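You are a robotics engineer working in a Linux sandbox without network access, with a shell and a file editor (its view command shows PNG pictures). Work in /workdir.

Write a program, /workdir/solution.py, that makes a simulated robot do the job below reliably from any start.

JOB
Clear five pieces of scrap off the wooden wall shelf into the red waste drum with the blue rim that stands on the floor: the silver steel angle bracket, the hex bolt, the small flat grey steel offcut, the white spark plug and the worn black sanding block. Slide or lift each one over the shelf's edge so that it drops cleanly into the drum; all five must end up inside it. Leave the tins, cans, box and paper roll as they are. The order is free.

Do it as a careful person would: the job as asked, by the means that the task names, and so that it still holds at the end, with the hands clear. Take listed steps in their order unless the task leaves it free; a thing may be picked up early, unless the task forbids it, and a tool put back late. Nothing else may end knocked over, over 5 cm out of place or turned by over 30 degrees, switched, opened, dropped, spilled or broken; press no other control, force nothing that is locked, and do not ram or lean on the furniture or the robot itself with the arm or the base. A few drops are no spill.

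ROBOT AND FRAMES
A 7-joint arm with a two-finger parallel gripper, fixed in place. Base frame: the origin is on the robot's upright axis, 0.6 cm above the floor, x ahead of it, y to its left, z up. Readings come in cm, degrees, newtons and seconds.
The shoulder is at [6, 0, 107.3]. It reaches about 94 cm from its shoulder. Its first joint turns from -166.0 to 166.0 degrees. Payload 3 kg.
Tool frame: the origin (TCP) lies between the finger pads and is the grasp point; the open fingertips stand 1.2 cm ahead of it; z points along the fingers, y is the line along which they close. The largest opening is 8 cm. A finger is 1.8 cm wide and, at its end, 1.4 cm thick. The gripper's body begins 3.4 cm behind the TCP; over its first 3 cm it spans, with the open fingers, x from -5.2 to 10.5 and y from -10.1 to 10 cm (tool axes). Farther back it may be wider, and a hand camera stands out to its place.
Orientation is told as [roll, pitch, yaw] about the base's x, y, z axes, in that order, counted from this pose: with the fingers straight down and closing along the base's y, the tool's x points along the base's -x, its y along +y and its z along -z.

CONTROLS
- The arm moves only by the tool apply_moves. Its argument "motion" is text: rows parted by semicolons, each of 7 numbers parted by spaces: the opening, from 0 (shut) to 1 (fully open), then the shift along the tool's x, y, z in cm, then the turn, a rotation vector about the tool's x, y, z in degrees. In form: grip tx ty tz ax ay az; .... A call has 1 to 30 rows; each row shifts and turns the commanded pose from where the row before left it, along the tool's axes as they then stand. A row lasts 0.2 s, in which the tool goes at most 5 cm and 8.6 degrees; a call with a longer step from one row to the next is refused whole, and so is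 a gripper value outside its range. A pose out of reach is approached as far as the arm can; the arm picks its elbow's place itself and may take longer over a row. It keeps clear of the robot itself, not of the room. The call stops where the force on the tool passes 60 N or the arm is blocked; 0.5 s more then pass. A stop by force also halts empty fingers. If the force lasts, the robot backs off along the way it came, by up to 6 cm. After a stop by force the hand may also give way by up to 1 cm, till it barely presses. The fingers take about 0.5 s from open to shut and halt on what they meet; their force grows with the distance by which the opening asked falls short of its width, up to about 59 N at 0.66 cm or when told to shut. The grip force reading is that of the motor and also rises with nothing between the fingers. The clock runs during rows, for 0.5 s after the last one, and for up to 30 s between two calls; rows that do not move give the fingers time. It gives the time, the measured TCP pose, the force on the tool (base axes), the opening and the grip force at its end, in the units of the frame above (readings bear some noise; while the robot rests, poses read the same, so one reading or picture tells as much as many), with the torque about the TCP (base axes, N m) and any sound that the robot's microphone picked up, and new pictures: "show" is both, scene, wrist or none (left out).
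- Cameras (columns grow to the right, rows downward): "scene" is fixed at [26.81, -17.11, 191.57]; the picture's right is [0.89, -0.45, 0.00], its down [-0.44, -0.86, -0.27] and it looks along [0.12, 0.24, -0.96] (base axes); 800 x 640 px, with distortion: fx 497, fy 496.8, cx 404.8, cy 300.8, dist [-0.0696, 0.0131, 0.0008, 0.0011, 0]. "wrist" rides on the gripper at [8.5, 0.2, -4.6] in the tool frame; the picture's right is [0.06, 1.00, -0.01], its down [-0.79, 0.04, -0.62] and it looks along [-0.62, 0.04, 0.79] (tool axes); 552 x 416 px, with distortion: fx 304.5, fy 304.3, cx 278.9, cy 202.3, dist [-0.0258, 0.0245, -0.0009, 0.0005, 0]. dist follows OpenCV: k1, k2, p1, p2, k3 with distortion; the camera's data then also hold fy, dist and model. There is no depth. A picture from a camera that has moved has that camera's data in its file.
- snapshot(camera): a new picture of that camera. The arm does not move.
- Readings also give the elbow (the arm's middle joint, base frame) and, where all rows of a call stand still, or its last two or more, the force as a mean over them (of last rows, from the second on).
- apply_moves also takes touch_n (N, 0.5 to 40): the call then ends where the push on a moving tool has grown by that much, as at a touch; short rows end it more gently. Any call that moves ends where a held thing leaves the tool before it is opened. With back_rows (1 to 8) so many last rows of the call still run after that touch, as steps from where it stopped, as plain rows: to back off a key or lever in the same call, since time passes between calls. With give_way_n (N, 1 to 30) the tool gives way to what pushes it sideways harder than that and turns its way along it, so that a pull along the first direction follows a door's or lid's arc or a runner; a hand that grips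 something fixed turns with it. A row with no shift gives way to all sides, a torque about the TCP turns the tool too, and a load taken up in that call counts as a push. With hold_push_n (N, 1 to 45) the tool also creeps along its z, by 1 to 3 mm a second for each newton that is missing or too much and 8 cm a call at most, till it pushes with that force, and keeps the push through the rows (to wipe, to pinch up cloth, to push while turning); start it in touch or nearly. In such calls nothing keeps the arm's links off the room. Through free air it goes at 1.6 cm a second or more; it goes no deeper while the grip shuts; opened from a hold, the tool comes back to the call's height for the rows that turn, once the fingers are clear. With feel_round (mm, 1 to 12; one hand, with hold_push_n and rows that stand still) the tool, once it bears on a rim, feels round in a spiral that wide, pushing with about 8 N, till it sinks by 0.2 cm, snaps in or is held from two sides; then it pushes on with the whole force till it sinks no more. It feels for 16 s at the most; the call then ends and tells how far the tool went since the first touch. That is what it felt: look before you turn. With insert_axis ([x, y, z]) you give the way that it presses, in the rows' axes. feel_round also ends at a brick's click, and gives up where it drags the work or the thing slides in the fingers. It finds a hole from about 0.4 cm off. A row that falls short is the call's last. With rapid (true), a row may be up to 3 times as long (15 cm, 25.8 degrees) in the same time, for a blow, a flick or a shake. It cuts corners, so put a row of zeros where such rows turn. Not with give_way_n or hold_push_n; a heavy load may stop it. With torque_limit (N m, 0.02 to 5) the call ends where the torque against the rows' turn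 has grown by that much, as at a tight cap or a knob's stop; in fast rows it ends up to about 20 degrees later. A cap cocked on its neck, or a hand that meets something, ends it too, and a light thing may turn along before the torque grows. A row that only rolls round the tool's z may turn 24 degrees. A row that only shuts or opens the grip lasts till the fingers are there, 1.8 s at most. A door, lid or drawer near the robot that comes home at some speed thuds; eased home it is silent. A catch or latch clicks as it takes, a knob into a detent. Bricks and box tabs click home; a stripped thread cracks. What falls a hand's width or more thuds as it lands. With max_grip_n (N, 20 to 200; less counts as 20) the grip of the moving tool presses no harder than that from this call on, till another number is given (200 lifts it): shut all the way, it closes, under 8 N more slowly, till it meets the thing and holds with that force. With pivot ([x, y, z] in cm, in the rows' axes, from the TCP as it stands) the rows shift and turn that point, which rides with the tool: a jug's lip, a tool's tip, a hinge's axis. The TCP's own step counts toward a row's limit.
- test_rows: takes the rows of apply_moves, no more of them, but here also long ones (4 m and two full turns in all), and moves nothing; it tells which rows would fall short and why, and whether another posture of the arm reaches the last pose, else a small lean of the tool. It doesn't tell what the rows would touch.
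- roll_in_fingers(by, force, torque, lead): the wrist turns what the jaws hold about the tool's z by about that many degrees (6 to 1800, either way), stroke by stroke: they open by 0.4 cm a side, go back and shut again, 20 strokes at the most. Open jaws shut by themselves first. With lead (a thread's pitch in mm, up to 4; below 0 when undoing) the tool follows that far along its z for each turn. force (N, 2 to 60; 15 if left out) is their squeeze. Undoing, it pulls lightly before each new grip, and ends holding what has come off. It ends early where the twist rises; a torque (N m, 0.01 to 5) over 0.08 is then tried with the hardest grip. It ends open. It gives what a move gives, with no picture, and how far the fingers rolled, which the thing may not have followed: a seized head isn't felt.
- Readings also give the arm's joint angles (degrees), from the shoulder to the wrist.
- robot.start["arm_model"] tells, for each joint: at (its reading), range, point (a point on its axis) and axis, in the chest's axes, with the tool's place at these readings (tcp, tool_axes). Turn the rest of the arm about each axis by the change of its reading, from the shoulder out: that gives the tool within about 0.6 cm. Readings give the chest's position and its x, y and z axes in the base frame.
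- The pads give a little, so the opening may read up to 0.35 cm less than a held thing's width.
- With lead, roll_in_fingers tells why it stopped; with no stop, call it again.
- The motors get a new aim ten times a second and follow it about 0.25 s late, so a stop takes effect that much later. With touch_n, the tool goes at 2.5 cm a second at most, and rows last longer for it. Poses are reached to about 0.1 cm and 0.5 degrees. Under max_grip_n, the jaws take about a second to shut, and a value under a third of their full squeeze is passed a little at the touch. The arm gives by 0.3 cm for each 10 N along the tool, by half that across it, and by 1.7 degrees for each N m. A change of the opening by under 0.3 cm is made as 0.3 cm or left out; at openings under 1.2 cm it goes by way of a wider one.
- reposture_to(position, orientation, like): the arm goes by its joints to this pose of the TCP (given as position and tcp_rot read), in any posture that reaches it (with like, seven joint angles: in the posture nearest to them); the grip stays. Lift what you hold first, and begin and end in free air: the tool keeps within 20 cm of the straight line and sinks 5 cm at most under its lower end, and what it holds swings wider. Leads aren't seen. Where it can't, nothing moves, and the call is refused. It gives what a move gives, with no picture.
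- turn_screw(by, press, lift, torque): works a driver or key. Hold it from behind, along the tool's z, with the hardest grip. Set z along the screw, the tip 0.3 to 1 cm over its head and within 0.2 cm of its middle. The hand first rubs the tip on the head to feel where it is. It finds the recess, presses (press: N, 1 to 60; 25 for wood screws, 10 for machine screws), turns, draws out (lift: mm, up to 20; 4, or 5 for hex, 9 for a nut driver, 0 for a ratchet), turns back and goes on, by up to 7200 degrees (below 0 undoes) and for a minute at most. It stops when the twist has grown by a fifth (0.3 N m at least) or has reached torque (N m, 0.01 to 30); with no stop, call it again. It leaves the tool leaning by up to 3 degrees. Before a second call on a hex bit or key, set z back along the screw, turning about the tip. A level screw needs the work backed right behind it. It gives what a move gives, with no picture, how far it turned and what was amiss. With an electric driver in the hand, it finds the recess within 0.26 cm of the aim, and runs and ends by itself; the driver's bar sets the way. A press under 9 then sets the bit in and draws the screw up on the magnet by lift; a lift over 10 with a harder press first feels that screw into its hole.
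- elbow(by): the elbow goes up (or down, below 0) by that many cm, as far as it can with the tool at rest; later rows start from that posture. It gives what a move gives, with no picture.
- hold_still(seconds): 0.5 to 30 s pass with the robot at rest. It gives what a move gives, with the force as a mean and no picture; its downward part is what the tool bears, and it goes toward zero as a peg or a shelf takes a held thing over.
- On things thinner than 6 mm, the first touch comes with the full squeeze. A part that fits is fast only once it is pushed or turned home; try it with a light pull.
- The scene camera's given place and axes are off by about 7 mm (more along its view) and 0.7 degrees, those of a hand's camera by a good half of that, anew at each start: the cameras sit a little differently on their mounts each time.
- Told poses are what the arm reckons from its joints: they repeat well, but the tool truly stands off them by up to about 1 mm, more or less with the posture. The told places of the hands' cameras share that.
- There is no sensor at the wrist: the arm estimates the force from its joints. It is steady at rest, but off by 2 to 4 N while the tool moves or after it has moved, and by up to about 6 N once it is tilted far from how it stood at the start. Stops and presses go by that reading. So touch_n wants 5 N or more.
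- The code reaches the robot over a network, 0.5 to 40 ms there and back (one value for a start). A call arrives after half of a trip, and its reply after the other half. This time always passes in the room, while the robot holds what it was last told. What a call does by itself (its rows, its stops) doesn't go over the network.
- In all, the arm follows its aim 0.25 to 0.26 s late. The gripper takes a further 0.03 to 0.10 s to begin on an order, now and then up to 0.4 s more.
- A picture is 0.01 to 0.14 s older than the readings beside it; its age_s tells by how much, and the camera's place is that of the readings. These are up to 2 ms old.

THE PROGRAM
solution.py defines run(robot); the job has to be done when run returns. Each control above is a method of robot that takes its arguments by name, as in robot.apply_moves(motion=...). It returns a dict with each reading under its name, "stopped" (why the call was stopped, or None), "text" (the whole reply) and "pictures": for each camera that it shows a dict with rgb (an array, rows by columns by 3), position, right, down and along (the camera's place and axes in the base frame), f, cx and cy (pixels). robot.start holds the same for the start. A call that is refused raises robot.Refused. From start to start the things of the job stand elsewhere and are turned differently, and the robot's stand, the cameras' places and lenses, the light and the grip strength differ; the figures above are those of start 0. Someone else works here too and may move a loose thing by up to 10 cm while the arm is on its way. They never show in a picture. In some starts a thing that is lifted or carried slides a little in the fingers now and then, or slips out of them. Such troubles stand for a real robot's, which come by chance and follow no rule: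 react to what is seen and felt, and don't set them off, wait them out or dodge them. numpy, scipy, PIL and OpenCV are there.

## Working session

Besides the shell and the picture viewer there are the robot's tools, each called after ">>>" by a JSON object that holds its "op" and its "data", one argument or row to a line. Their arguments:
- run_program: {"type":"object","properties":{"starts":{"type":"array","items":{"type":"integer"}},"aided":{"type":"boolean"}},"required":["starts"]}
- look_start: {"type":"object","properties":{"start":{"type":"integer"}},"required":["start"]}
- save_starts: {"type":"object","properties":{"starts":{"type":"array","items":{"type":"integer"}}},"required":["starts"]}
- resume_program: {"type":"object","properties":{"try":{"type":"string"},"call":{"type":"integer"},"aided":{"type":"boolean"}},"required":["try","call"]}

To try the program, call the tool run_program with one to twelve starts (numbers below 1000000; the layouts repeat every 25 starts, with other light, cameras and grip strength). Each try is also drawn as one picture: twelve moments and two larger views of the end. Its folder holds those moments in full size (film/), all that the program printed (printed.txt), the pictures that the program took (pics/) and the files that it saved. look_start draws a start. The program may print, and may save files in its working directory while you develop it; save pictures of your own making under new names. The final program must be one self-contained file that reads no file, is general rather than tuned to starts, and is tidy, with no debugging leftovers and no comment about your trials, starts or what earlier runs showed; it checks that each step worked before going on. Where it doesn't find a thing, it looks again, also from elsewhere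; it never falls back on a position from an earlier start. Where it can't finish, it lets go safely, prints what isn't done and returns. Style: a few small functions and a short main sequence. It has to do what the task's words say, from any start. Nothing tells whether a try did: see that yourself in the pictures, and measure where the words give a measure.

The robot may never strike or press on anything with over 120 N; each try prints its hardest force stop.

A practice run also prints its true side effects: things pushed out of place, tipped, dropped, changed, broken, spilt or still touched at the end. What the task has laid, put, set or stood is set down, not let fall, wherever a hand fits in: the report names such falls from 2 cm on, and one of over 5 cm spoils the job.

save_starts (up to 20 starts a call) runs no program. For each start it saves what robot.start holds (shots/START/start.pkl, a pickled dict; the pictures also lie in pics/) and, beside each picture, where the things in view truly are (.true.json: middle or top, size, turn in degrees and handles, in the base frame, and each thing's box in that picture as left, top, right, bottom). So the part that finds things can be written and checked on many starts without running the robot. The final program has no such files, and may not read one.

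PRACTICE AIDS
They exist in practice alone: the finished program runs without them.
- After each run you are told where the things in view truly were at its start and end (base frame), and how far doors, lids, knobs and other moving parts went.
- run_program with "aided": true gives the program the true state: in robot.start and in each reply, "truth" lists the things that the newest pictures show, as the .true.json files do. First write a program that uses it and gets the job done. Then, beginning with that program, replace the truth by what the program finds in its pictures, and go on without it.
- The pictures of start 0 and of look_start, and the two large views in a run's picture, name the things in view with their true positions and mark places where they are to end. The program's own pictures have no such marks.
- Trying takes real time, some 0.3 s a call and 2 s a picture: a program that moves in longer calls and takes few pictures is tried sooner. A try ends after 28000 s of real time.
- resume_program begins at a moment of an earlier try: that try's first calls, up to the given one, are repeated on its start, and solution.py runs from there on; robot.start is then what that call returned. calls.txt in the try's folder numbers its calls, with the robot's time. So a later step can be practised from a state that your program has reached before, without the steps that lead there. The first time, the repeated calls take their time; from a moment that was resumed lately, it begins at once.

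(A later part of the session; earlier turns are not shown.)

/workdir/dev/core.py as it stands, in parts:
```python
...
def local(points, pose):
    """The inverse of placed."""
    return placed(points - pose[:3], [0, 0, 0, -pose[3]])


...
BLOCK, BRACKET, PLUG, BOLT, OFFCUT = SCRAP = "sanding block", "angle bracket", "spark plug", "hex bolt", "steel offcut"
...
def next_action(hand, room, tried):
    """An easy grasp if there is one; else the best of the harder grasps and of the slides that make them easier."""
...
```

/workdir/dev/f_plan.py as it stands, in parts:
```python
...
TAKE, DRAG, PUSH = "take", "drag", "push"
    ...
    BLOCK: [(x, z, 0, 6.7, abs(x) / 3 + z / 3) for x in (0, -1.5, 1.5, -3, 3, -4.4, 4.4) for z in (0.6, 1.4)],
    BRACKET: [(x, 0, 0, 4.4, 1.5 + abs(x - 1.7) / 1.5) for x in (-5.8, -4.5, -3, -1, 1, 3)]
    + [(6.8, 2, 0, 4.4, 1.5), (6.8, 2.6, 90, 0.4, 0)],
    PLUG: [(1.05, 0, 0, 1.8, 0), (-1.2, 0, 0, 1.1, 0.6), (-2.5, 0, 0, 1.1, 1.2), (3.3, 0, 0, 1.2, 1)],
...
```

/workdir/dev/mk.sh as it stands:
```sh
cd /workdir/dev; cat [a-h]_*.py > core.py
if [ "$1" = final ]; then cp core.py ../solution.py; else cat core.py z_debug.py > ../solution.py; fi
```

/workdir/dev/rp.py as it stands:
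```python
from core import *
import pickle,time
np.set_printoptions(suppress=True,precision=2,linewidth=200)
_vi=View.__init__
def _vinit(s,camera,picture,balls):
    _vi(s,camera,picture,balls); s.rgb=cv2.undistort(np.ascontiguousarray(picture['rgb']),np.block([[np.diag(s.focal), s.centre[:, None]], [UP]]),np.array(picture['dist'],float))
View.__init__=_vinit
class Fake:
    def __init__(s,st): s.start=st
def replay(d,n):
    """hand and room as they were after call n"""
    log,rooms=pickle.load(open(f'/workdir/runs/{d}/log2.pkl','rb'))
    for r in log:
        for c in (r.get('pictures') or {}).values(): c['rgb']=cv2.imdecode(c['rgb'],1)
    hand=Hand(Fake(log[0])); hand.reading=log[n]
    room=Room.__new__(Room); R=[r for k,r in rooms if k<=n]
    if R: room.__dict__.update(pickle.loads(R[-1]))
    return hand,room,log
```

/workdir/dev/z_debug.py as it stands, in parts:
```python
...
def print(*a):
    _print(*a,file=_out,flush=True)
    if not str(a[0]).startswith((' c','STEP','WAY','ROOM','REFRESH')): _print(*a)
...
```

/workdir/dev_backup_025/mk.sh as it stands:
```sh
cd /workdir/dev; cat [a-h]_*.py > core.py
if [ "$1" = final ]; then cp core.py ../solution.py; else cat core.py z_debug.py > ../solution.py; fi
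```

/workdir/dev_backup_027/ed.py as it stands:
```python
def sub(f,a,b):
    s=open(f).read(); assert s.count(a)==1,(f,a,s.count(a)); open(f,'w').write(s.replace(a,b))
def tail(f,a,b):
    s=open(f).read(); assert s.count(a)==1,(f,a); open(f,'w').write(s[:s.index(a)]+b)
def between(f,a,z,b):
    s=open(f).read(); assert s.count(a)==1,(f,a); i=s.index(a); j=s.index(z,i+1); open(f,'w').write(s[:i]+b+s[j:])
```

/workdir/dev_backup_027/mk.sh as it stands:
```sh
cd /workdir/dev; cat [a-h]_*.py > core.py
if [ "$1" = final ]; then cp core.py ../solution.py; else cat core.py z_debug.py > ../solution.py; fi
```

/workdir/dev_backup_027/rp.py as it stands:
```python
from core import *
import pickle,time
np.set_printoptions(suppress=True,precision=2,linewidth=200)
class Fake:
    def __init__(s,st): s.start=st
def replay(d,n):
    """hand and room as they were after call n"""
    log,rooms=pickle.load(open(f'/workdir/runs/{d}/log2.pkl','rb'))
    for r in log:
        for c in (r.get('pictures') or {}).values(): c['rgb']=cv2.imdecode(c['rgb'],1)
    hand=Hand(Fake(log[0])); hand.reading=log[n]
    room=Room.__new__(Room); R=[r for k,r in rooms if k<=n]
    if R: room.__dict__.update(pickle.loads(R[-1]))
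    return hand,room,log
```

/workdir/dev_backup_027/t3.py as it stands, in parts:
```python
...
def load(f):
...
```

>>> {"op": "run_program", "data": {
  "starts": [60,61,64,65,66,67,68,69,70,71,72,73],
  "aided": true
}}

```text
start 60: the program ran to its end; ended at 311 s after 137 calls; force stops 0; side effects: none; picture: runs/036_start60/film.png
truly, at the start (base frame, cm): steel bracket middle [84.7, 28.5, 94.4], turned -136.0 degrees; waste drum middle [69.0, 4.8, 28.4], turned -1.0 degrees; hex bolt middle [64.3, 24.8, 92.8], turned -24.0 degrees; steel offcut middle [68.1, 17.2, 92.1], turned -76.0 degrees; spark plug middle [52.3, 43.6, 92.7], turned -42.0 degrees; sanding block middle [23.3, 64.7, 93.6], turned -150.0 degrees
truly, at the end (base frame, cm): steel bracket middle [75.4, 11.6, 3.7], turned 129.0 degrees; waste drum middle [69.0, 4.9, 28.4], turned -1.0 degrees; hex bolt middle [82.1, 1.6, 1.6], turned 96.0 degrees; steel offcut middle [67.0, 19.3, 0.8], turned 11.0 degrees; spark plug middle [83.0, 8.1, 1.5], turned 10.0 degrees; sanding block middle [71.2, 2.1, 2.4], turned 93.0 degrees; primer can middle [76.9, 33.0, 101.9], turned 11.0 degrees; masking paper roll middle [91.8, 20.1, 127.9], turned -23.0 degrees; abrasive discs box middle [64.7, 44.3, 105.4], turned 3.0 degrees

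start 61: the program ran to its end; ended at 358 s after 156 calls; force stops 0; side effects: none; picture: runs/036_start61/film.png
truly, at the start (base frame, cm): steel bracket middle [76.6, 0.6, 93.9], turned -30.0 degrees; waste drum middle [39.2, -29.2, 26.3], turned 151.0 degrees; hex bolt middle [57.2, 22.1, 92.3], turned -62.0 degrees; steel offcut middle [59.0, 15.1, 91.5], turned -83.0 degrees; spark plug middle [40.4, 33.0, 92.2], turned -43.0 degrees; sanding block middle [20.3, 62.0, 93.1], turned 30.0 degrees; seam sealer tin middle [41.0, 46.4, 98.4], turned -2.0 degrees; abrasive discs box middle [57.3, 37.8, 104.9], turned -43.0 degrees; cavity wax can middle [55.0, 53.0, 101.4], turned -28.0 degrees; combination spanner middle [43.1, 66.5, 127.4], turned 47.0 degrees; zinc spray can middle [37.5, 65.6, 101.4], turned 7.0 degrees; combination spanner middle [39.1, 70.3, 127.9], turned -131.0 degrees; combination spanner middle [35.1, 74.1, 128.4], turned -135.0 degrees; primer can middle [68.9, 31.0, 101.4], turned -59.0 degrees; combination spanner middle [31.1, 77.8, 128.8], turned 138.0 degrees; masking tape roll middle [52.4, 56.2, 151.7], turned -43.0 degrees
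truly, at the end (base frame, cm): steel bracket middle [40.9, -36.5, 2.3], turned -103.0 degrees; waste drum middle [39.2, -29.2, 26.3], turned 151.0 degrees; hex bolt middle [47.0, -41.9, 1.0], turned -153.0 degrees; steel offcut middle [29.7, -24.3, 0.3], turned 56.0 degrees; spark plug middle [40.5, -34.6, 0.9], turned -3.0 degrees; sanding block middle [41.5, -24.4, 1.8], turned -142.0 degrees
! failed c35 discard take steel offcut
! seek ended c40 {'sanding block': (42.8, 11.3), 'angle bracket': (125.9, 5.2), 'spark plug': (77.3, 3.9), 'hex bolt': (96.9, 7.5), 'steel offcut': (112.2, 5.6)} missing []
! c52 stopped: the held thing left the tool; the commanded pose is now the measured one
! failed c53 discard take spark plug
! seek ended c59 {'sanding block': (42.8, 11.3), 'angle bracket': (125.9, 5.2), 'hex bolt': (96.9, 7.5), 'steel offcut': (112.2, 5.6), 'spark plug': (95.1, 4.9)} missing []

start 64: the program ran to its end; ended at 337 s after 140 calls; force stops 0; side effects: none; picture: runs/036_start64/film.png
truly, at the start (base frame, cm): steel bracket middle [82.5, 0.6, 94.3], turned 78.0 degrees; waste drum middle [50.9, -19.7, 28.6], turned -54.0 degrees; hex bolt middle [65.0, 23.6, 92.7], turned -62.0 degrees; steel offcut middle [79.8, 24.8, 92.0], turned -58.0 degrees; spark plug middle [48.7, 35.2, 92.6], turned -48.0 degrees; sanding block middle [31.0, 66.1, 93.5], turned 74.0 degrees; primer can middle [75.6, 30.7, 101.8], turned -61.0 degrees; abrasive discs box middle [71.1, 41.8, 105.3], turned -38.0 degrees; cavity wax can middle [60.2, 45.8, 101.8], turned -18.0 degrees; seam sealer tin middle [48.5, 47.1, 98.8], turned -8.0 degrees; masking paper roll middle [93.2, 12.9, 127.8], turned -6.0 degrees
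truly, at the end (base frame, cm): steel bracket middle [50.6, -13.3, 3.1], turned -8.0 degrees; waste drum middle [50.9, -19.7, 28.6], turned -54.0 degrees; hex bolt middle [58.4, -32.7, 1.5], turned 169.0 degrees; steel offcut middle [49.5, -20.7, 4.2], turned -112.0 degrees; spark plug middle [47.2, -7.2, 1.4], turned 76.0 degrees; sanding block middle [49.3, -21.2, 2.3], turned 15.0 degrees

start 65: the program ran to its end; ended at 309 s after 126 calls; force stops 0; side effects: none; picture: runs/036_start65/film.png
truly, at the start (base frame, cm): steel bracket middle [94.0, 6.0, 94.9], turned -174.0 degrees; waste drum middle [42.4, -24.0, 27.3], turned -145.0 degrees; hex bolt middle [77.4, 2.9, 93.3], turned -35.0 degrees; steel offcut middle [73.6, 12.8, 92.6], turned 104.0 degrees; spark plug middle [58.7, 14.9, 93.2], turned -43.0 degrees; sanding block middle [37.7, 43.6, 94.1], turned -140.0 degrees; seam sealer tin middle [52.6, 30.9, 99.4], turned 11.0 degrees; abrasive discs box middle [77.2, 23.9, 105.9], turned -79.0 degrees; zinc spray can middle [57.4, 42.5, 102.4], turned -88.0 degrees; cavity wax can middle [71.7, 35.1, 102.4], turned 4.0 degrees; primer can middle [87.4, 14.9, 102.4], turned -47.0 degrees; drive belt middle [57.8, 49.5, 151.3], turned -42.0 degrees
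truly, at the end (base frame, cm): steel bracket middle [47.4, -20.3, 3.7], turned 173.0 degrees; waste drum middle [42.4, -24.0, 27.3], turned -145.0 degrees; hex bolt middle [33.2, -19.0, 2.0], turned 102.0 degrees; steel offcut middle [53.7, -33.8, 1.3], turned 66.0 degrees; spark plug middle [40.6, -26.5, 5.4], turned 82.0 degrees; sanding block middle [39.0, -25.6, 2.9], turned 128.0 degrees

start 66: the program ran to its end; ended at 311 s after 123 calls; force stops 0; side effects: none; picture: runs/036_start66/film.png
truly, at the start (base frame, cm): steel bracket middle [82.2, 10.9, 95.3], turned 96.0 degrees; waste drum middle [44.5, 10.4, 32.0], turned 45.0 degrees; hex bolt middle [66.6, 23.9, 93.7], turned -55.0 degrees; steel offcut middle [62.9, 20.7, 93.0], turned 100.0 degrees; spark plug middle [56.2, 41.5, 93.6], turned -46.0 degrees; sanding block middle [30.0, 70.7, 94.5], turned 150.0 degrees; seam sealer tin middle [51.4, 53.9, 99.8], turned -96.0 degrees
truly, at the end (base frame, cm): steel bracket middle [32.7, 17.8, 2.0], turned 58.0 degrees; waste drum middle [44.4, 10.4, 32.0], turned 45.0 degrees; hex bolt middle [59.8, 12.0, 3.6], turned 7.0 degrees; steel offcut middle [51.1, -0.1, 1.8], turned 73.0 degrees; spark plug middle [40.4, 20.5, 2.5], turned -15.0 degrees; sanding block middle [45.8, 11.1, 3.4], turned -11.0 degrees; abrasive discs box middle [73.0, 43.6, 106.3], turned -45.0 degrees; primer can middle [81.1, 36.8, 102.8], turned -80.0 degrees; seam sealer tin middle [51.4, 53.9, 99.8], turned -96.0 degrees; cavity wax can middle [65.9, 52.4, 102.8], turned -5.0 degrees

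start 67: the program ran to its end; ended at 397 s after 185 calls; force stops 0; side effects: none; picture: runs/036_start67/film.png
truly, at the start (base frame, cm): steel bracket middle [56.7, -61.9, 94.9], turned 108.0 degrees; waste drum middle [32.5, -45.1, 28.2], turned 107.0 degrees; hex bolt middle [56.6, -38.4, 93.3], turned -80.0 degrees; steel offcut middle [49.7, -50.2, 92.6], turned -103.0 degrees; spark plug middle [63.4, -17.9, 93.2], turned -97.0 degrees; sanding block middle [76.9, 17.4, 94.1], turned 98.0 degrees
truly, at the end (base frame, cm): steel bracket middle [35.4, -46.5, 3.7], turned -167.0 degrees; waste drum middle [32.5, -45.1, 28.2], turned 107.0 degrees; hex bolt middle [46.5, -46.7, 2.1], turned 172.0 degrees; spark plug middle [35.1, -45.0, 2.5], turned -85.0 degrees; sanding block middle [24.6, -42.2, 3.3], turned 179.0 degrees; primer can middle [71.5, -38.9, 102.4], turned -108.0 degrees; abrasive discs box middle [69.7, -27.9, 105.9], turned -78.0 degrees; masking paper roll middle [71.3, -64.4, 128.4], turned -73.0 degrees
! c97 stopped in row 4: the held thing left the tool; the commanded pose is now the measured one
! failed c100 discard take sanding block
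! seek ended c104 {'spark plug': (76.9, 12.3), 'sanding block': (38.9, 21.2)} missing []
! c118 stopped: the held thing left the tool; the commanded pose is now the measured one
! failed c119 discard take sanding block
! seek ended c123 {'spark plug': (76.9, 12.3), 'sanding block': (39.0, 13.1)} missing []

start 68: the program ran to its end; ended at 345 s after 150 calls; force stops 0; side effects: none; picture: runs/036_start68/film.png
truly, at the start (base frame, cm): steel bracket middle [58.7, 21.8, 93.5], turned -132.0 degrees; waste drum middle [47.2, 0.2, 27.3], turned -75.0 degrees; hex bolt middle [66.7, 19.3, 91.9], turned -52.0 degrees; steel offcut middle [73.1, 23.3, 91.2], turned -150.0 degrees; spark plug middle [50.4, 31.4, 91.8], turned -50.0 degrees; sanding block middle [39.5, 70.9, 92.7], turned 117.0 degrees; seam sealer tin middle [47.8, 43.3, 98.0], turned -90.0 degrees; zinc spray can middle [43.8, 59.0, 101.0], turned -53.0 degrees; cavity wax can middle [62.9, 44.3, 101.0], turned -84.0 degrees; combination spanner middle [57.0, 64.5, 127.0], turned 41.0 degrees; abrasive discs box middle [72.0, 36.1, 104.5], turned -34.0 degrees; combination spanner middle [53.4, 68.7, 127.5], turned -138.0 degrees
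truly, at the end (base frame, cm): steel bracket middle [46.3, 4.7, 2.3], turned -77.0 degrees; waste drum middle [47.2, 0.2, 27.3], turned -75.0 degrees; hex bolt middle [37.6, 2.8, 0.7], turned -156.0 degrees; spark plug middle [40.0, -0.1, 0.6], turned -69.0 degrees; sanding block middle [47.3, -12.0, 1.8], turned 19.0 degrees; primer can middle [80.7, 26.9, 101.0], turned -53.0 degrees; abrasive discs box middle [72.0, 36.1, 104.5], turned -34.0 degrees; seam sealer tin middle [47.8, 43.3, 98.0], turned -90.0 degrees; cavity wax can middle [62.9, 44.3, 101.0], turned -84.0 degrees
! c121 stopped: the held thing left the tool; the commanded pose is now the measured one
! failed c122 discard take sanding block
! seek ended c127 {'sanding block': (36.6, 12.6)} missing []

start 69: the program ran to its end; ended at 301 s after 121 calls; force stops 0; side effects: none; picture: runs/036_start69/film.png
truly, at the start (base frame, cm): steel bracket middle [85.8, -1.5, 94.9], turned 167.0 degrees; waste drum middle [38.0, -22.8, 28.2], turned -180.0 degrees; hex bolt middle [71.9, 10.1, 93.3], turned -34.0 degrees; steel offcut middle [73.3, 19.8, 92.6], turned 74.0 degrees; spark plug middle [56.5, 24.9, 93.2], turned -50.0 degrees; sanding block middle [35.0, 54.8, 94.1], turned -96.0 degrees; seam sealer tin middle [55.4, 35.3, 99.4], turned -81.0 degrees; zinc spray can middle [49.0, 50.9, 102.4], turned -92.0 degrees; cavity wax can middle [69.6, 34.8, 102.4], turned 0.0 degrees; combination spanner middle [63.9, 57.9, 128.4], turned 40.0 degrees; combination spanner middle [60.4, 62.2, 128.9], turned -139.0 degrees; abrasive discs box middle [79.7, 31.1, 105.9], turned -48.0 degrees; combination spanner middle [56.9, 66.4, 129.4], turned -143.0 degrees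; combination spanner middle [53.5, 70.7, 129.9], turned 130.0 degrees; primer can middle [81.4, 19.3, 102.4], turned -9.0 degrees
truly, at the end (base frame, cm): steel bracket middle [39.0, -26.5, 3.7], turned 93.0 degrees; waste drum middle [38.0, -22.8, 28.2], turned -180.0 degrees; hex bolt middle [26.6, -25.4, 2.1], turned 39.0 degrees; steel offcut middle [36.1, -29.2, 1.7], turned 56.0 degrees; spark plug middle [45.0, -17.1, 2.0], turned 42.0 degrees; sanding block middle [44.9, -30.5, 7.4], turned -12.0 degrees

start 70: the program ran to its end; ended at 294 s after 126 calls; force stops 0; side effects: steel bracket was dropped, not set down; picture: runs/036_start70/film.png
truly, at the start (base frame, cm): steel bracket middle [75.0, 8.6, 95.2], turned 3.0 degrees; waste drum middle [48.8, -7.5, 28.1], turned 29.0 degrees; hex bolt middle [61.5, 20.0, 93.6], turned -43.0 degrees; steel offcut middle [69.1, 23.0, 92.9], turned -82.0 degrees; spark plug middle [46.5, 34.1, 93.5], turned -50.0 degrees; sanding block middle [35.2, 71.0, 94.4], turned 14.0 degrees
truly, at the end (base frame, cm): steel bracket middle [58.3, -6.8, 4.4], turned -114.0 degrees; waste drum middle [48.8, -7.5, 28.1], turned 29.0 degrees; hex bolt middle [40.4, 2.3, 2.4], turned -67.0 degrees; steel offcut middle [56.5, -7.7, 1.6], turned 173.0 degrees; spark plug middle [58.9, 0.0, 2.3], turned 64.0 degrees; sanding block middle [47.9, -7.7, 3.2], turned -71.0 degrees; primer can middle [74.6, 30.1, 102.7], turned -65.0 degrees
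! c98 stopped: the held thing left the tool; the commanded pose is now the measured one
! c109 stopped in row 3: the held thing left the tool; the commanded pose is now the measured one

start 71: the program ran to its end; ended at 316 s after 146 calls; force stops 0; side effects: none; picture: runs/036_start71/film.png
truly, at the start (base frame, cm): steel bracket middle [78.1, 6.2, 93.8], turned 136.0 degrees; waste drum middle [60.0, 9.5, 26.2], turned 172.0 degrees; hex bolt middle [65.4, 16.7, 92.2], turned -56.0 degrees; steel offcut middle [55.8, 23.2, 91.4], turned -94.0 degrees; spark plug middle [55.1, 35.3, 92.1], turned -50.0 degrees; sanding block middle [26.0, 62.3, 93.0], turned 18.0 degrees; zinc spray can middle [46.8, 64.6, 101.3], turned -38.0 degrees; seam sealer tin middle [53.1, 46.2, 98.3], turned -70.0 degrees; combination spanner middle [52.2, 67.0, 127.8], turned -138.0 degrees; combination spanner middle [48.6, 71.2, 128.3], turned -142.0 degrees; combination spanner middle [55.7, 62.8, 127.3], turned 40.0 degrees; stone chip tin middle [19.0, 74.5, 94.8], turned -88.0 degrees; combination spanner middle [45.1, 75.4, 128.7], turned 131.0 degrees; combination spanner middle [41.6, 79.7, 129.2], turned -50.0 degrees; combination spanner middle [38.1, 83.9, 129.7], turned -155.0 degrees; cavity wax can middle [66.5, 44.3, 101.3], turned -12.0 degrees
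truly, at the end (base frame, cm): steel bracket middle [56.8, 12.2, 2.5], turned -71.0 degrees; waste drum middle [60.0, 9.5, 26.2], turned 172.0 degrees; hex bolt middle [63.5, 3.8, 2.1], turned 49.0 degrees; steel offcut middle [47.1, 9.8, 0.2], turned -116.0 degrees; spark plug middle [56.1, -5.6, 0.8], turned -116.0 degrees; sanding block middle [65.6, 16.1, 1.7], turned 4.0 degrees; primer can middle [79.2, 23.3, 101.3], turned -30.0 degrees; abrasive discs box middle [69.4, 33.7, 104.8], turned -58.0 degrees; cavity wax can middle [66.5, 44.3, 101.3], turned -12.0 degrees; seam sealer tin middle [53.1, 46.2, 98.3], turned -70.0 degrees; masking paper roll middle [92.5, 11.1, 127.3], turned -50.0 degrees

start 72: the program ran to its end; ended at 355 s after 137 calls; force stops 0; side effects: combination spanner on the floor; picture: runs/036_start72/film.png
truly, at the start (base frame, cm): steel bracket middle [91.0, -15.8, 94.6], turned -169.0 degrees; waste drum middle [32.8, -31.2, 31.2], turned 160.0 degrees; hex bolt middle [66.9, 4.9, 93.1], turned -47.0 degrees; steel offcut middle [81.7, 7.2, 92.3], turned 114.0 degrees; spark plug middle [50.3, 15.5, 92.9], turned -42.0 degrees; sanding block middle [27.6, 47.8, 93.8], turned -172.0 degrees; abrasive discs box middle [65.8, 25.2, 105.6], turned -83.0 degrees; primer can middle [77.6, 13.8, 102.1], turned -1.0 degrees
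truly, at the end (base frame, cm): steel bracket middle [36.6, -29.7, 3.5], turned -129.0 degrees; waste drum middle [32.8, -31.2, 31.2], turned 160.0 degrees; hex bolt middle [23.6, -21.1, 1.9], turned -9.0 degrees; steel offcut middle [21.4, -39.0, 1.1], turned -160.0 degrees; spark plug middle [19.5, -34.4, 1.8], turned 36.0 degrees; sanding block middle [34.6, -20.8, 3.0], turned 81.0 degrees

start 73: the program ran to its end; ended at 315 s after 129 calls; force stops 0; side effects: none; picture: runs/036_start73/film.png
truly, at the start (base frame, cm): steel bracket middle [77.8, 11.1, 95.1], turned 43.0 degrees; waste drum middle [44.1, 2.3, 27.7], turned 50.0 degrees; hex bolt middle [58.7, 24.6, 93.4], turned -48.0 degrees; steel offcut middle [69.1, 14.4, 92.8], turned -161.0 degrees; spark plug middle [47.6, 41.3, 93.4], turned -41.0 degrees; sanding block middle [23.7, 58.0, 94.3], turned 159.0 degrees; abrasive discs box middle [59.1, 41.5, 106.1], turned -15.0 degrees; seam sealer tin middle [37.5, 50.7, 99.6], turned -44.0 degrees; cavity wax can middle [52.2, 52.0, 102.6], turned -80.0 degrees; primer can middle [69.8, 32.8, 102.6], turned -39.0 degrees; combination spanner middle [43.3, 68.7, 128.6], turned 50.0 degrees
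truly, at the end (base frame, cm): steel bracket middle [47.4, -7.2, 3.9], turned -18.0 degrees; waste drum middle [44.1, 2.3, 27.7], turned 50.0 degrees; hex bolt middle [40.4, -1.9, 2.2], turned 64.0 degrees; steel offcut middle [40.3, 5.8, 4.9], turned -143.0 degrees; spark plug middle [51.8, -3.8, 2.2], turned -130.0 degrees; sanding block middle [42.8, 4.6, 3.1], turned 137.0 degrees; primer can middle [69.8, 32.8, 102.6], turned -39.0 degrees; abrasive discs box middle [59.1, 41.5, 106.1], turned -15.0 degrees
```

```bash
cd /workdir/runs; for d in 036_*; do echo -n "$d $(grep -c thud $d/debug.txt); "; done; echo; sed -n '/ c88 /,/ c114 /p' 036_start70/debug.txt | grep -v "touch_n': 10" | cut -c1-200; cd ../dev; cat > t34.py <<'E'
# all slips: time since the grip shut, place
import glob,re
n=0
for f in sorted(glob.glob('../runs/0[2-9]*/debug.txt')):
    if f<'../runs/023': continue
    step=None; t0=None
    for l in open(f):
        if l.startswith('STEP'): step=l; t0=None
        m=re.match(r' c(\d+) t([\d.]+) .*?(\[[-\d. ]+\]) F .* gap ([\d.]+) ([\d.]+)',l)
        if m and step and ' take ' in step:
            if t0 is None and float(m[4])>.15 and float(m[5])>12: t0=float(m[2]); n+=1; F=m[5]
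            elif 'left the tool' in l and t0: print(f.split('/')[2],' '.join(step.split()[3:5]),step.split(' at ')[1].split(']')[0],'F',F,'dt %.1f'%(float(m[2])-t0),m[3])
print(n)
E
python t34.py
```

```text
036_start60 5; 036_start61 5; 036_start64 5; 036_start65 5; 036_start66 5; 036_start67 6; 036_start68 5; 036_start69 5; 036_start70 5; 036_start71 5; 036_start72 5; 036_start73 5; 
 c88 t216.7 rows3  [119.92   6.31   6.89] F [1.0, 0.0, -1.4] gap 6.2 0.0  
 c89 t217.6 rows2 {'show': 'both'} [119.92   6.31   6.89] F [1.0, 0.0, -1.4] gap 6.2 0.0  
REFRESH t0.2 ['angle bracket d=[ 0.01 -0.03  0.72] agree 0.99 err [0.03 0.02]']
STEP t0.1 take angle bracket cost 2.5 at [ 1.1 -0.   1.4] z [0.16 0.18] cam -131 gap 6.2 spare 2.4 
WAY t0.7 [(120, 6, 6), (115, 7, 7), (117, -17, 3), (112, -29, -20)] spare 1.8 hazard 13 of 60 cm
 c93 t225.8 rows11 {'touch_n': 6} [121.78   8.41   1.47] F [0.7, -0.5, 0.8] gap 6.2 0.1 stopped in row 10: TOUCH 
 c94 t228.2 rows9  [121.79   8.39   1.47] F [1.0, -0.2, 0.1] gap 4.34 61.8  
 c95 t229.9 rows6  [119.97   6.29   5.86] F [2.6, -0.2, -6.7] gap 4.34 60.8  
 c96 t231.0 rows1 reposture_to [114.54   6.74   7.36] F [0.8, -0.8, -4.1] gap 4.34 60.8  
 c97 t232.5 rows1 reposture_to [117.34 -17.18   3.33] F [1.3, -0.7, -4.7] gap 4.32 59.8  
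! c98 stopped: the held thing left the tool; the commanded pose is now the measured one
 c98 t234.9 rows1 reposture_to [112.54 -28.44 -19.46] F [0.6, 0.6, -3.0] gap 0.0 47.4 the held thing left the tool [('heard', 'thud')]
 c99 t236.4 rows3  [112.54 -28.44 -19.47] F [0.8, -0.1, -2.9] gap 6.22 0.1  
STEP t0.0 take sanding block cost 2.9 at [4.3 0.  2. ] z [0.13 0.2 ] cam 56 gap 8.0 spare 2.0 
WAY t0.3 [(113, -28, -19), (108, -8, 10), (66, 2, 40), (42, 5, 26), (39, 14, 7)] spare 2.5 
 c100 t239.0 rows1 reposture_to [107.64  -7.54   9.93] F [0.8, -0.7, -3.1] gap 6.22 0.1  
 c101 t242.1 rows1 reposture_to [66.45  2.   40.48] F [0.6, -0.9, -2.1] gap 6.22 0.0  
 c102 t243.4 rows1 reposture_to [42.3   5.23 26.31] F [0.4, -0.9, -1.9] gap 6.22 0.0  
 c103 t244.8 rows1 reposture_to [39.2  14.48  7.55] F [0.2, -0.3, -0.6] gap 6.22 0.0  
 c104 t246.1 rows3  [39.18 14.47  7.44] F [0.2, -0.2, -0.5] gap 8.0 0.0  
 c105 t247.0 rows2 {'show': 'both'} [39.18 14.47  7.44] F [0.2, -0.2, -0.5] gap 8.0 0.0  
REFRESH t0.2 ['sanding block d=[-0.   -0.16  0.05] agree 1.00 err [ 0.03 -0.07]', 'angle bracket gone']
STEP t0.0 take sanding block cost 2.9 at [4.3 0.  2. ] z [0.13 0.2 ] cam 56 gap 8.0 spare 1.9 
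WAY t1.8 [(40, 15, 5), (40, 9, 25), (60, 11, 27), (76, 6, 19), (84, 4, 9), (103, 3, 10), (112, -14, 4), (110, -22, -20)] spare 2.0 hazard 34 of 144 cm
! c109 stopped in row 3: the held thing left the tool; the commanded pose is now the measured one
 c109 t255.1 rows8  [40.07 15.47  1.94] F [0.9, -0.6, -1.2] gap 6.88 7.4 stopped in row 3: the held thing left the tool 
 c110 t256.9 rows5  [40.06 15.41  1.94] F [0.8, -0.4, -1.6] gap 6.16 56.6  
 c111 t258.8 rows4  [39.59 14.89  5.46] F [0.1, -1.0, -3.5] gap 6.14 62.4  
 c112 t260.1 rows1 reposture_to [40.    9.03 25.17] F [0.4, 0.2, -4.2] gap 6.14 62.0  
 c113 t261.9 rows1 reposture_to [59.7  11.46 26.52] F [1.2, -0.5, -2.9] gap 6.14 61.7  
 c114 t263.8 rows1 reposture_to [75.58  6.41 19.03] F [0.1, -0.1, -4.3] gap 6.14 60.9  
023_start12 spark plug [-1.   0.   1.4 F 42.2 dt 1.4 [76.8   0.63  3.71]
024_start12 angle bracket [ 6.8 -0.   3.8 F 42.7 dt 1.4 [118.8    3.56   7.03]
025_start11 angle bracket [ 1.  -0.   1.2 F 49.3 dt 18.4 [121.03 -42.72 -42.33]
025_start7 hex bolt [-0.5 -0.   1.2 F 25.7 dt 1.2 [97.6   5.68  4.28]
026_start21 spark plug [ 3.2 -0.   1.4 F 45.1 dt 1.2 [77.53  7.12  3.69]
026_start23 steel offcut [-0.3  0.   1.2 F 24.1 dt 2.2 [112.43   6.58   5.97]
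027_start28 angle bracket [-4.4  0.   1.4 F 61.6 dt 5.3 [114.07 -23.65   2.48]
028_start40 hex bolt [-0.5  0.   1.2 F 62.1 dt 1.7 [98.38  7.73  4.28]
028_start88 hex bolt [-0.5  0.   1.3 F 36.0 dt 1.2 [98.2   6.21  4.26]
029_start32 steel offcut [-0.3  0.   1.2 F 50.5 dt 3.0 [123.23  -3.58   7.26]
029_start36 hex bolt [-0.6  0.   1.4 F 18.1 dt 1.5 [97.73  7.3   4.27]
029_start36 angle bracket [ 1.  -0.   1.2 F 27.1 dt 1.5 [126.56   5.38   2.46]
029_start45 spark plug [1.1 0.  1.4 F 51.1 dt 5.5 [108.72   1.44   5.54]
029_start45 angle bracket [ 1.  -0.   1.3 F 50.8 dt 1.4 [114.88   8.41   2.39]
029_start45 sanding block [-4.3 -0.   2.  F 45.9 dt 2.6 [38.34 11.69 17.94]
036_start61 spark plug [-1.2  0.   1.3 F 26.0 dt 2.5 [94.26  5.2   7.2 ]
036_start67 sanding block [ 0.  -0.   1.9 F 24.4 dt 1.4 [38.74 21.07  5.33]
036_start67 sanding block [ 0.1 -0.   2.  F 24.7 dt 6.2 [41.81 12.29 24.65]
036_start68 sanding block [ 4.4 -0.   2.8 F 37.4 dt 3.8 [32.42 12.8   8.47]
036_start70 angle bracket [ 1.1 -0.   1.4 F 61.8 dt 6.7 [112.54 -28.44 -19.46]
411
```

```bash
cd /workdir/dev; python t30.py | tail -1 | cut -c1-900; python - <<'E'
from ed import *
sub('f_plan.py','''    BRACKET: [(x, 0, 0, 4.4, 1.5 + abs(x - 1.7) / 1.5) for x in (-5.8, -4.5, -3, -1, 1, 3)]
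    + [(6.8, 2, 0, 4.4, 1.5), (6.8, 2.6, 90, 0.4, 0)],''','''    BRACKET: [(x, 0, 0, 4.4, 7 + abs(x - 1.7) / 1.5) for x in (-5.8, -4.5, -3, -1, 1, 3)]
    + [(6.8, 2, 0, 4.4, 5), (6.8, 2.6, 90, 0.4, 0)],''')
sub('rp.py','class Fake:','Room.margin=0.2\nclass Fake:')
E
sh mk.sh; cat > t35.py <<'E'
from rp import *
import sys,glob
seen=set()
for f in sorted(glob.glob('../runs/0[23]*/log2.pkl'))[::-1]:
    d=f.split('/')[2]; L=int(d[9:])%25
    if L in seen or L%2!=int(sys.argv[1]): continue
    seen.add(L); log,rooms=pickle.load(open(f,'rb')); hand,room,log=replay(d,rooms[0][0]); room.surveyed=True
    for n in room.pieces:
        if n!=BRACKET: del room.things[n]
    o=[]; tried=[]
    for k in range(5):
        a=next_action(hand,room,tried)
        if a is None: o.append('NONE'); break
        tried+=[(0.1,a)]*2
        if a.kind==TAKE: o.append('take %.1f x%.1f w%.1f'%(a.cost,local(a.p,room.things[BRACKET])[0],a.width)); break
        room.things[BRACKET]=room.things[BRACKET]+np.r_[a.shift,0]; o.append('drag %.1f to %s'%(a.cost,local(room.things[BRACKET][:3],room.shelf)[:2].round()))
    print(L,'yaw %.0f'%((room.things[BRACKET][3]-room.shelf[3]+180)%360-180),o,flush=True)
E
export OMP_NUM_THREADS=1; python t35.py 0 > /tmp/a.txt 2>&1 & python t35.py 1 > /tmp/b.txt 2>&1; wait; sort -n /tmp/a.txt /tmp/b.txt
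cat > ../solution.py <<'E'
def run(robot):
    for _ in range(5):
        r = robot.hold_still(seconds=30)
        if r.get("heard"): print(r["t"], r.get("heard"))
E
```

```text
Counter({'[ 6.8 -0.   3.8': 8, '[ 6.8 -0.   3.9': 8, '[ 6.8 -0.   4.1': 7, '[6.8 0.  4.1': 7, '[6.8 0.  3.8': 6, '[6.8 0.  3.9': 5, '[6.8 0.1 4. ': 4, '[ 1.1 -0.   1.4': 4, '[1.  0.  1.2': 3, '[ 6.8 -0.1  4.1': 3, '[ 1.  -0.   1.3': 3, '[1.  0.  1.3': 3, '[6.8 0.  4. ': 3, '[-4.3 -0.   1.4': 2, '[ 1.  -0.   1.2': 2, '[6.8 0.1 4.1': 1, '[1.3 0.  1.4': 1, '[6.8 0.4 3.9': 1, '[6.7 0.4 3.9': 1, '[ 1.3 -0.   1.4': 1, '[-2.7 -0.   1.4': 1, '[ 3.1 -0.   1.4': 1, '[6.7 0.  3.4': 1, '[-4.4  0.   1.4': 1, '[-0.9  0.   1.4': 1, '[ 6.8 -0.1  4. ': 1, '[ 6.9 -0.   3.4': 1, '[6.9 0.  3.4': 1, '[ 6.8 -0.   4. ': 1, '[1.1 0.  1.4': 1})
0 yaw 18 ['take 1.1 x6.8 w0.4']
1 yaw 50 ['drag 4.0 to [98.  7.]', 'take 0.2 x6.8 w0.4']
2 yaw 32 ['take 3.2 x6.8 w0.4']
3 yaw 80 ['drag 3.9 to [106.   8.]', 'take 0.7 x6.8 w0.4']
4 yaw -81 ['take 0.8 x6.8 w0.4']
5 yaw 131 ['take 3.5 x6.8 w0.4']
6 yaw 85 ['drag 3.3 to [104.   7.]', 'take 0.4 x6.8 w0.4']
7 yaw 133 ['drag 5.4 to [120.   6.]', 'take 1.6 x6.8 w0.4']
8 yaw -4 ['take 0.9 x6.8 w0.4']
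9 yaw 57 ['drag 3.5 to [103.   6.]', 'take 0.5 x6.8 w0.4']
10 yaw -93 ['take 4.1 x6.8 w0.4']
11 yaw 13 ['take 2.6 x6.8 w0.4']
12 yaw -124 ['take 0.0 x6.8 w0.4']
13 yaw 132 ['take 1.7 x6.8 w0.4']
14 yaw 126 ['take 1.4 x6.8 w0.4']
15 yaw -132 ['take 1.7 x6.8 w0.4']
16 yaw 142 ['take 1.2 x6.8 w0.4']
17 yaw -155 ['take 0.2 x6.8 w0.4']
18 yaw -82 ['take 0.0 x6.8 w0.4']
19 yaw -142 ['take 0.0 x6.8 w0.4']
20 yaw 52 ['drag 3.4 to [116.   6.]', 'take 0.9 x6.8 w0.4']
21 yaw -173 ['take 0.1 x6.8 w0.4']
22 yaw -127 ['take 1.1 x6.8 w0.4']
23 yaw 83 ['drag 5.2 to [105.   7.]', 'take 1.8 x6.8 w0.4']
24 yaw 11 ['take 1.4 x6.8 w0.4']
```

>>> {"op": "run_program", "data": {
  "starts": [72,59],
  "aided": true
}}

```text
start 72: the program ran to its end; ended at 153 s after 5 calls; force stops 0; side effects: combination spanner on the floor; picture: runs/037_start72/film.png
truly, at the start (base frame, cm): steel bracket middle [91.0, -15.8, 94.6], turned -169.0 degrees; waste drum middle [32.8, -31.2, 31.2], turned 160.0 degrees; hex bolt middle [66.9, 4.9, 93.1], turned -47.0 degrees; steel offcut middle [81.7, 7.2, 92.3], turned 114.0 degrees; spark plug middle [50.3, 15.5, 92.9], turned -42.0 degrees; sanding block middle [27.6, 47.8, 93.8], turned -172.0 degrees; abrasive discs box middle [65.8, 25.2, 105.6], turned -83.0 degrees; primer can middle [77.6, 13.8, 102.1], turned -1.0 degrees
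truly, at the end (base frame, cm): steel bracket middle [91.0, -15.8, 94.6], turned -169.0 degrees; waste drum middle [32.8, -31.2, 31.2], turned 160.0 degrees; hex bolt middle [66.9, 4.9, 93.1], turned -47.0 degrees; steel offcut middle [81.7, 7.2, 92.3], turned 114.0 degrees; spark plug middle [50.3, 15.5, 92.9], turned -42.0 degrees; sanding block middle [27.6, 47.8, 93.8], turned -172.0 degrees; abrasive discs box middle [65.8, 25.2, 105.6], turned -83.0 degrees; primer can middle [77.6, 13.8, 102.1], turned -1.0 degrees

start 59: the program ran to its end; ended at 153 s after 5 calls; force stops 0; side effects: combination spanner on the floor; picture: runs/037_start59/film.png
truly, at the start (base frame, cm): steel bracket middle [74.6, 23.0, 94.3], turned 10.0 degrees; waste drum middle [50.9, -10.0, 27.8], turned 104.0 degrees; hex bolt middle [62.5, 25.1, 92.6], turned -32.0 degrees; steel offcut middle [59.1, 35.8, 91.9], turned -161.0 degrees; spark plug middle [46.1, 36.6, 92.6], turned -48.0 degrees; sanding block middle [31.4, 71.8, 93.5], turned 55.0 degrees; seam sealer tin middle [42.2, 48.8, 98.8], turned -3.0 degrees; zinc spray can middle [39.9, 66.1, 101.8], turned -53.0 degrees
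truly, at the end (base frame, cm): steel bracket middle [74.6, 23.0, 94.3], turned 10.0 degrees; waste drum middle [50.9, -10.0, 27.8], turned 104.0 degrees; hex bolt middle [62.5, 25.1, 92.6], turned -32.0 degrees; steel offcut middle [59.1, 35.8, 91.9], turned -161.0 degrees; spark plug middle [46.1, 36.6, 92.6], turned -48.0 degrees; sanding block middle [31.4, 71.8, 93.5], turned 55.0 degrees; seam sealer tin middle [42.2, 48.8, 98.8], turned -3.0 degrees; zinc spray can middle [39.9, 66.1, 101.8], turned -53.0 degrees
```

```bash
cd /workdir/dev; sh mk.sh final; cd ..; python -c "import solution"; grep -n -i "truth\|debug\|open(\|pickle\|trial\|start [0-9]" solution.py | cut -c1-150; wc -l solution.py
```

```text
771:            trials = self.arm.solve(p + shifts, Rotation.from_rotvec(twists, degrees=True).as_matrix() @ R, q[k], 3)[0]
772:            q[k] = trials[np.argmin(self.legs(q[k - 1], trials) + self.legs(trials, q[k + 1]))]
858:            trials = grid(range(len(holds)), (0, 180), np.arange(-35, 57, 7), (0, -9, 9, -18, 18))
859:            index, flip, lean, tilt = trials[np.abs(trials[:, 3]) * (gap + 3) / 100 <= holds[trials[:, 0].astype(int), 1]].T
1290 solution.py
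```

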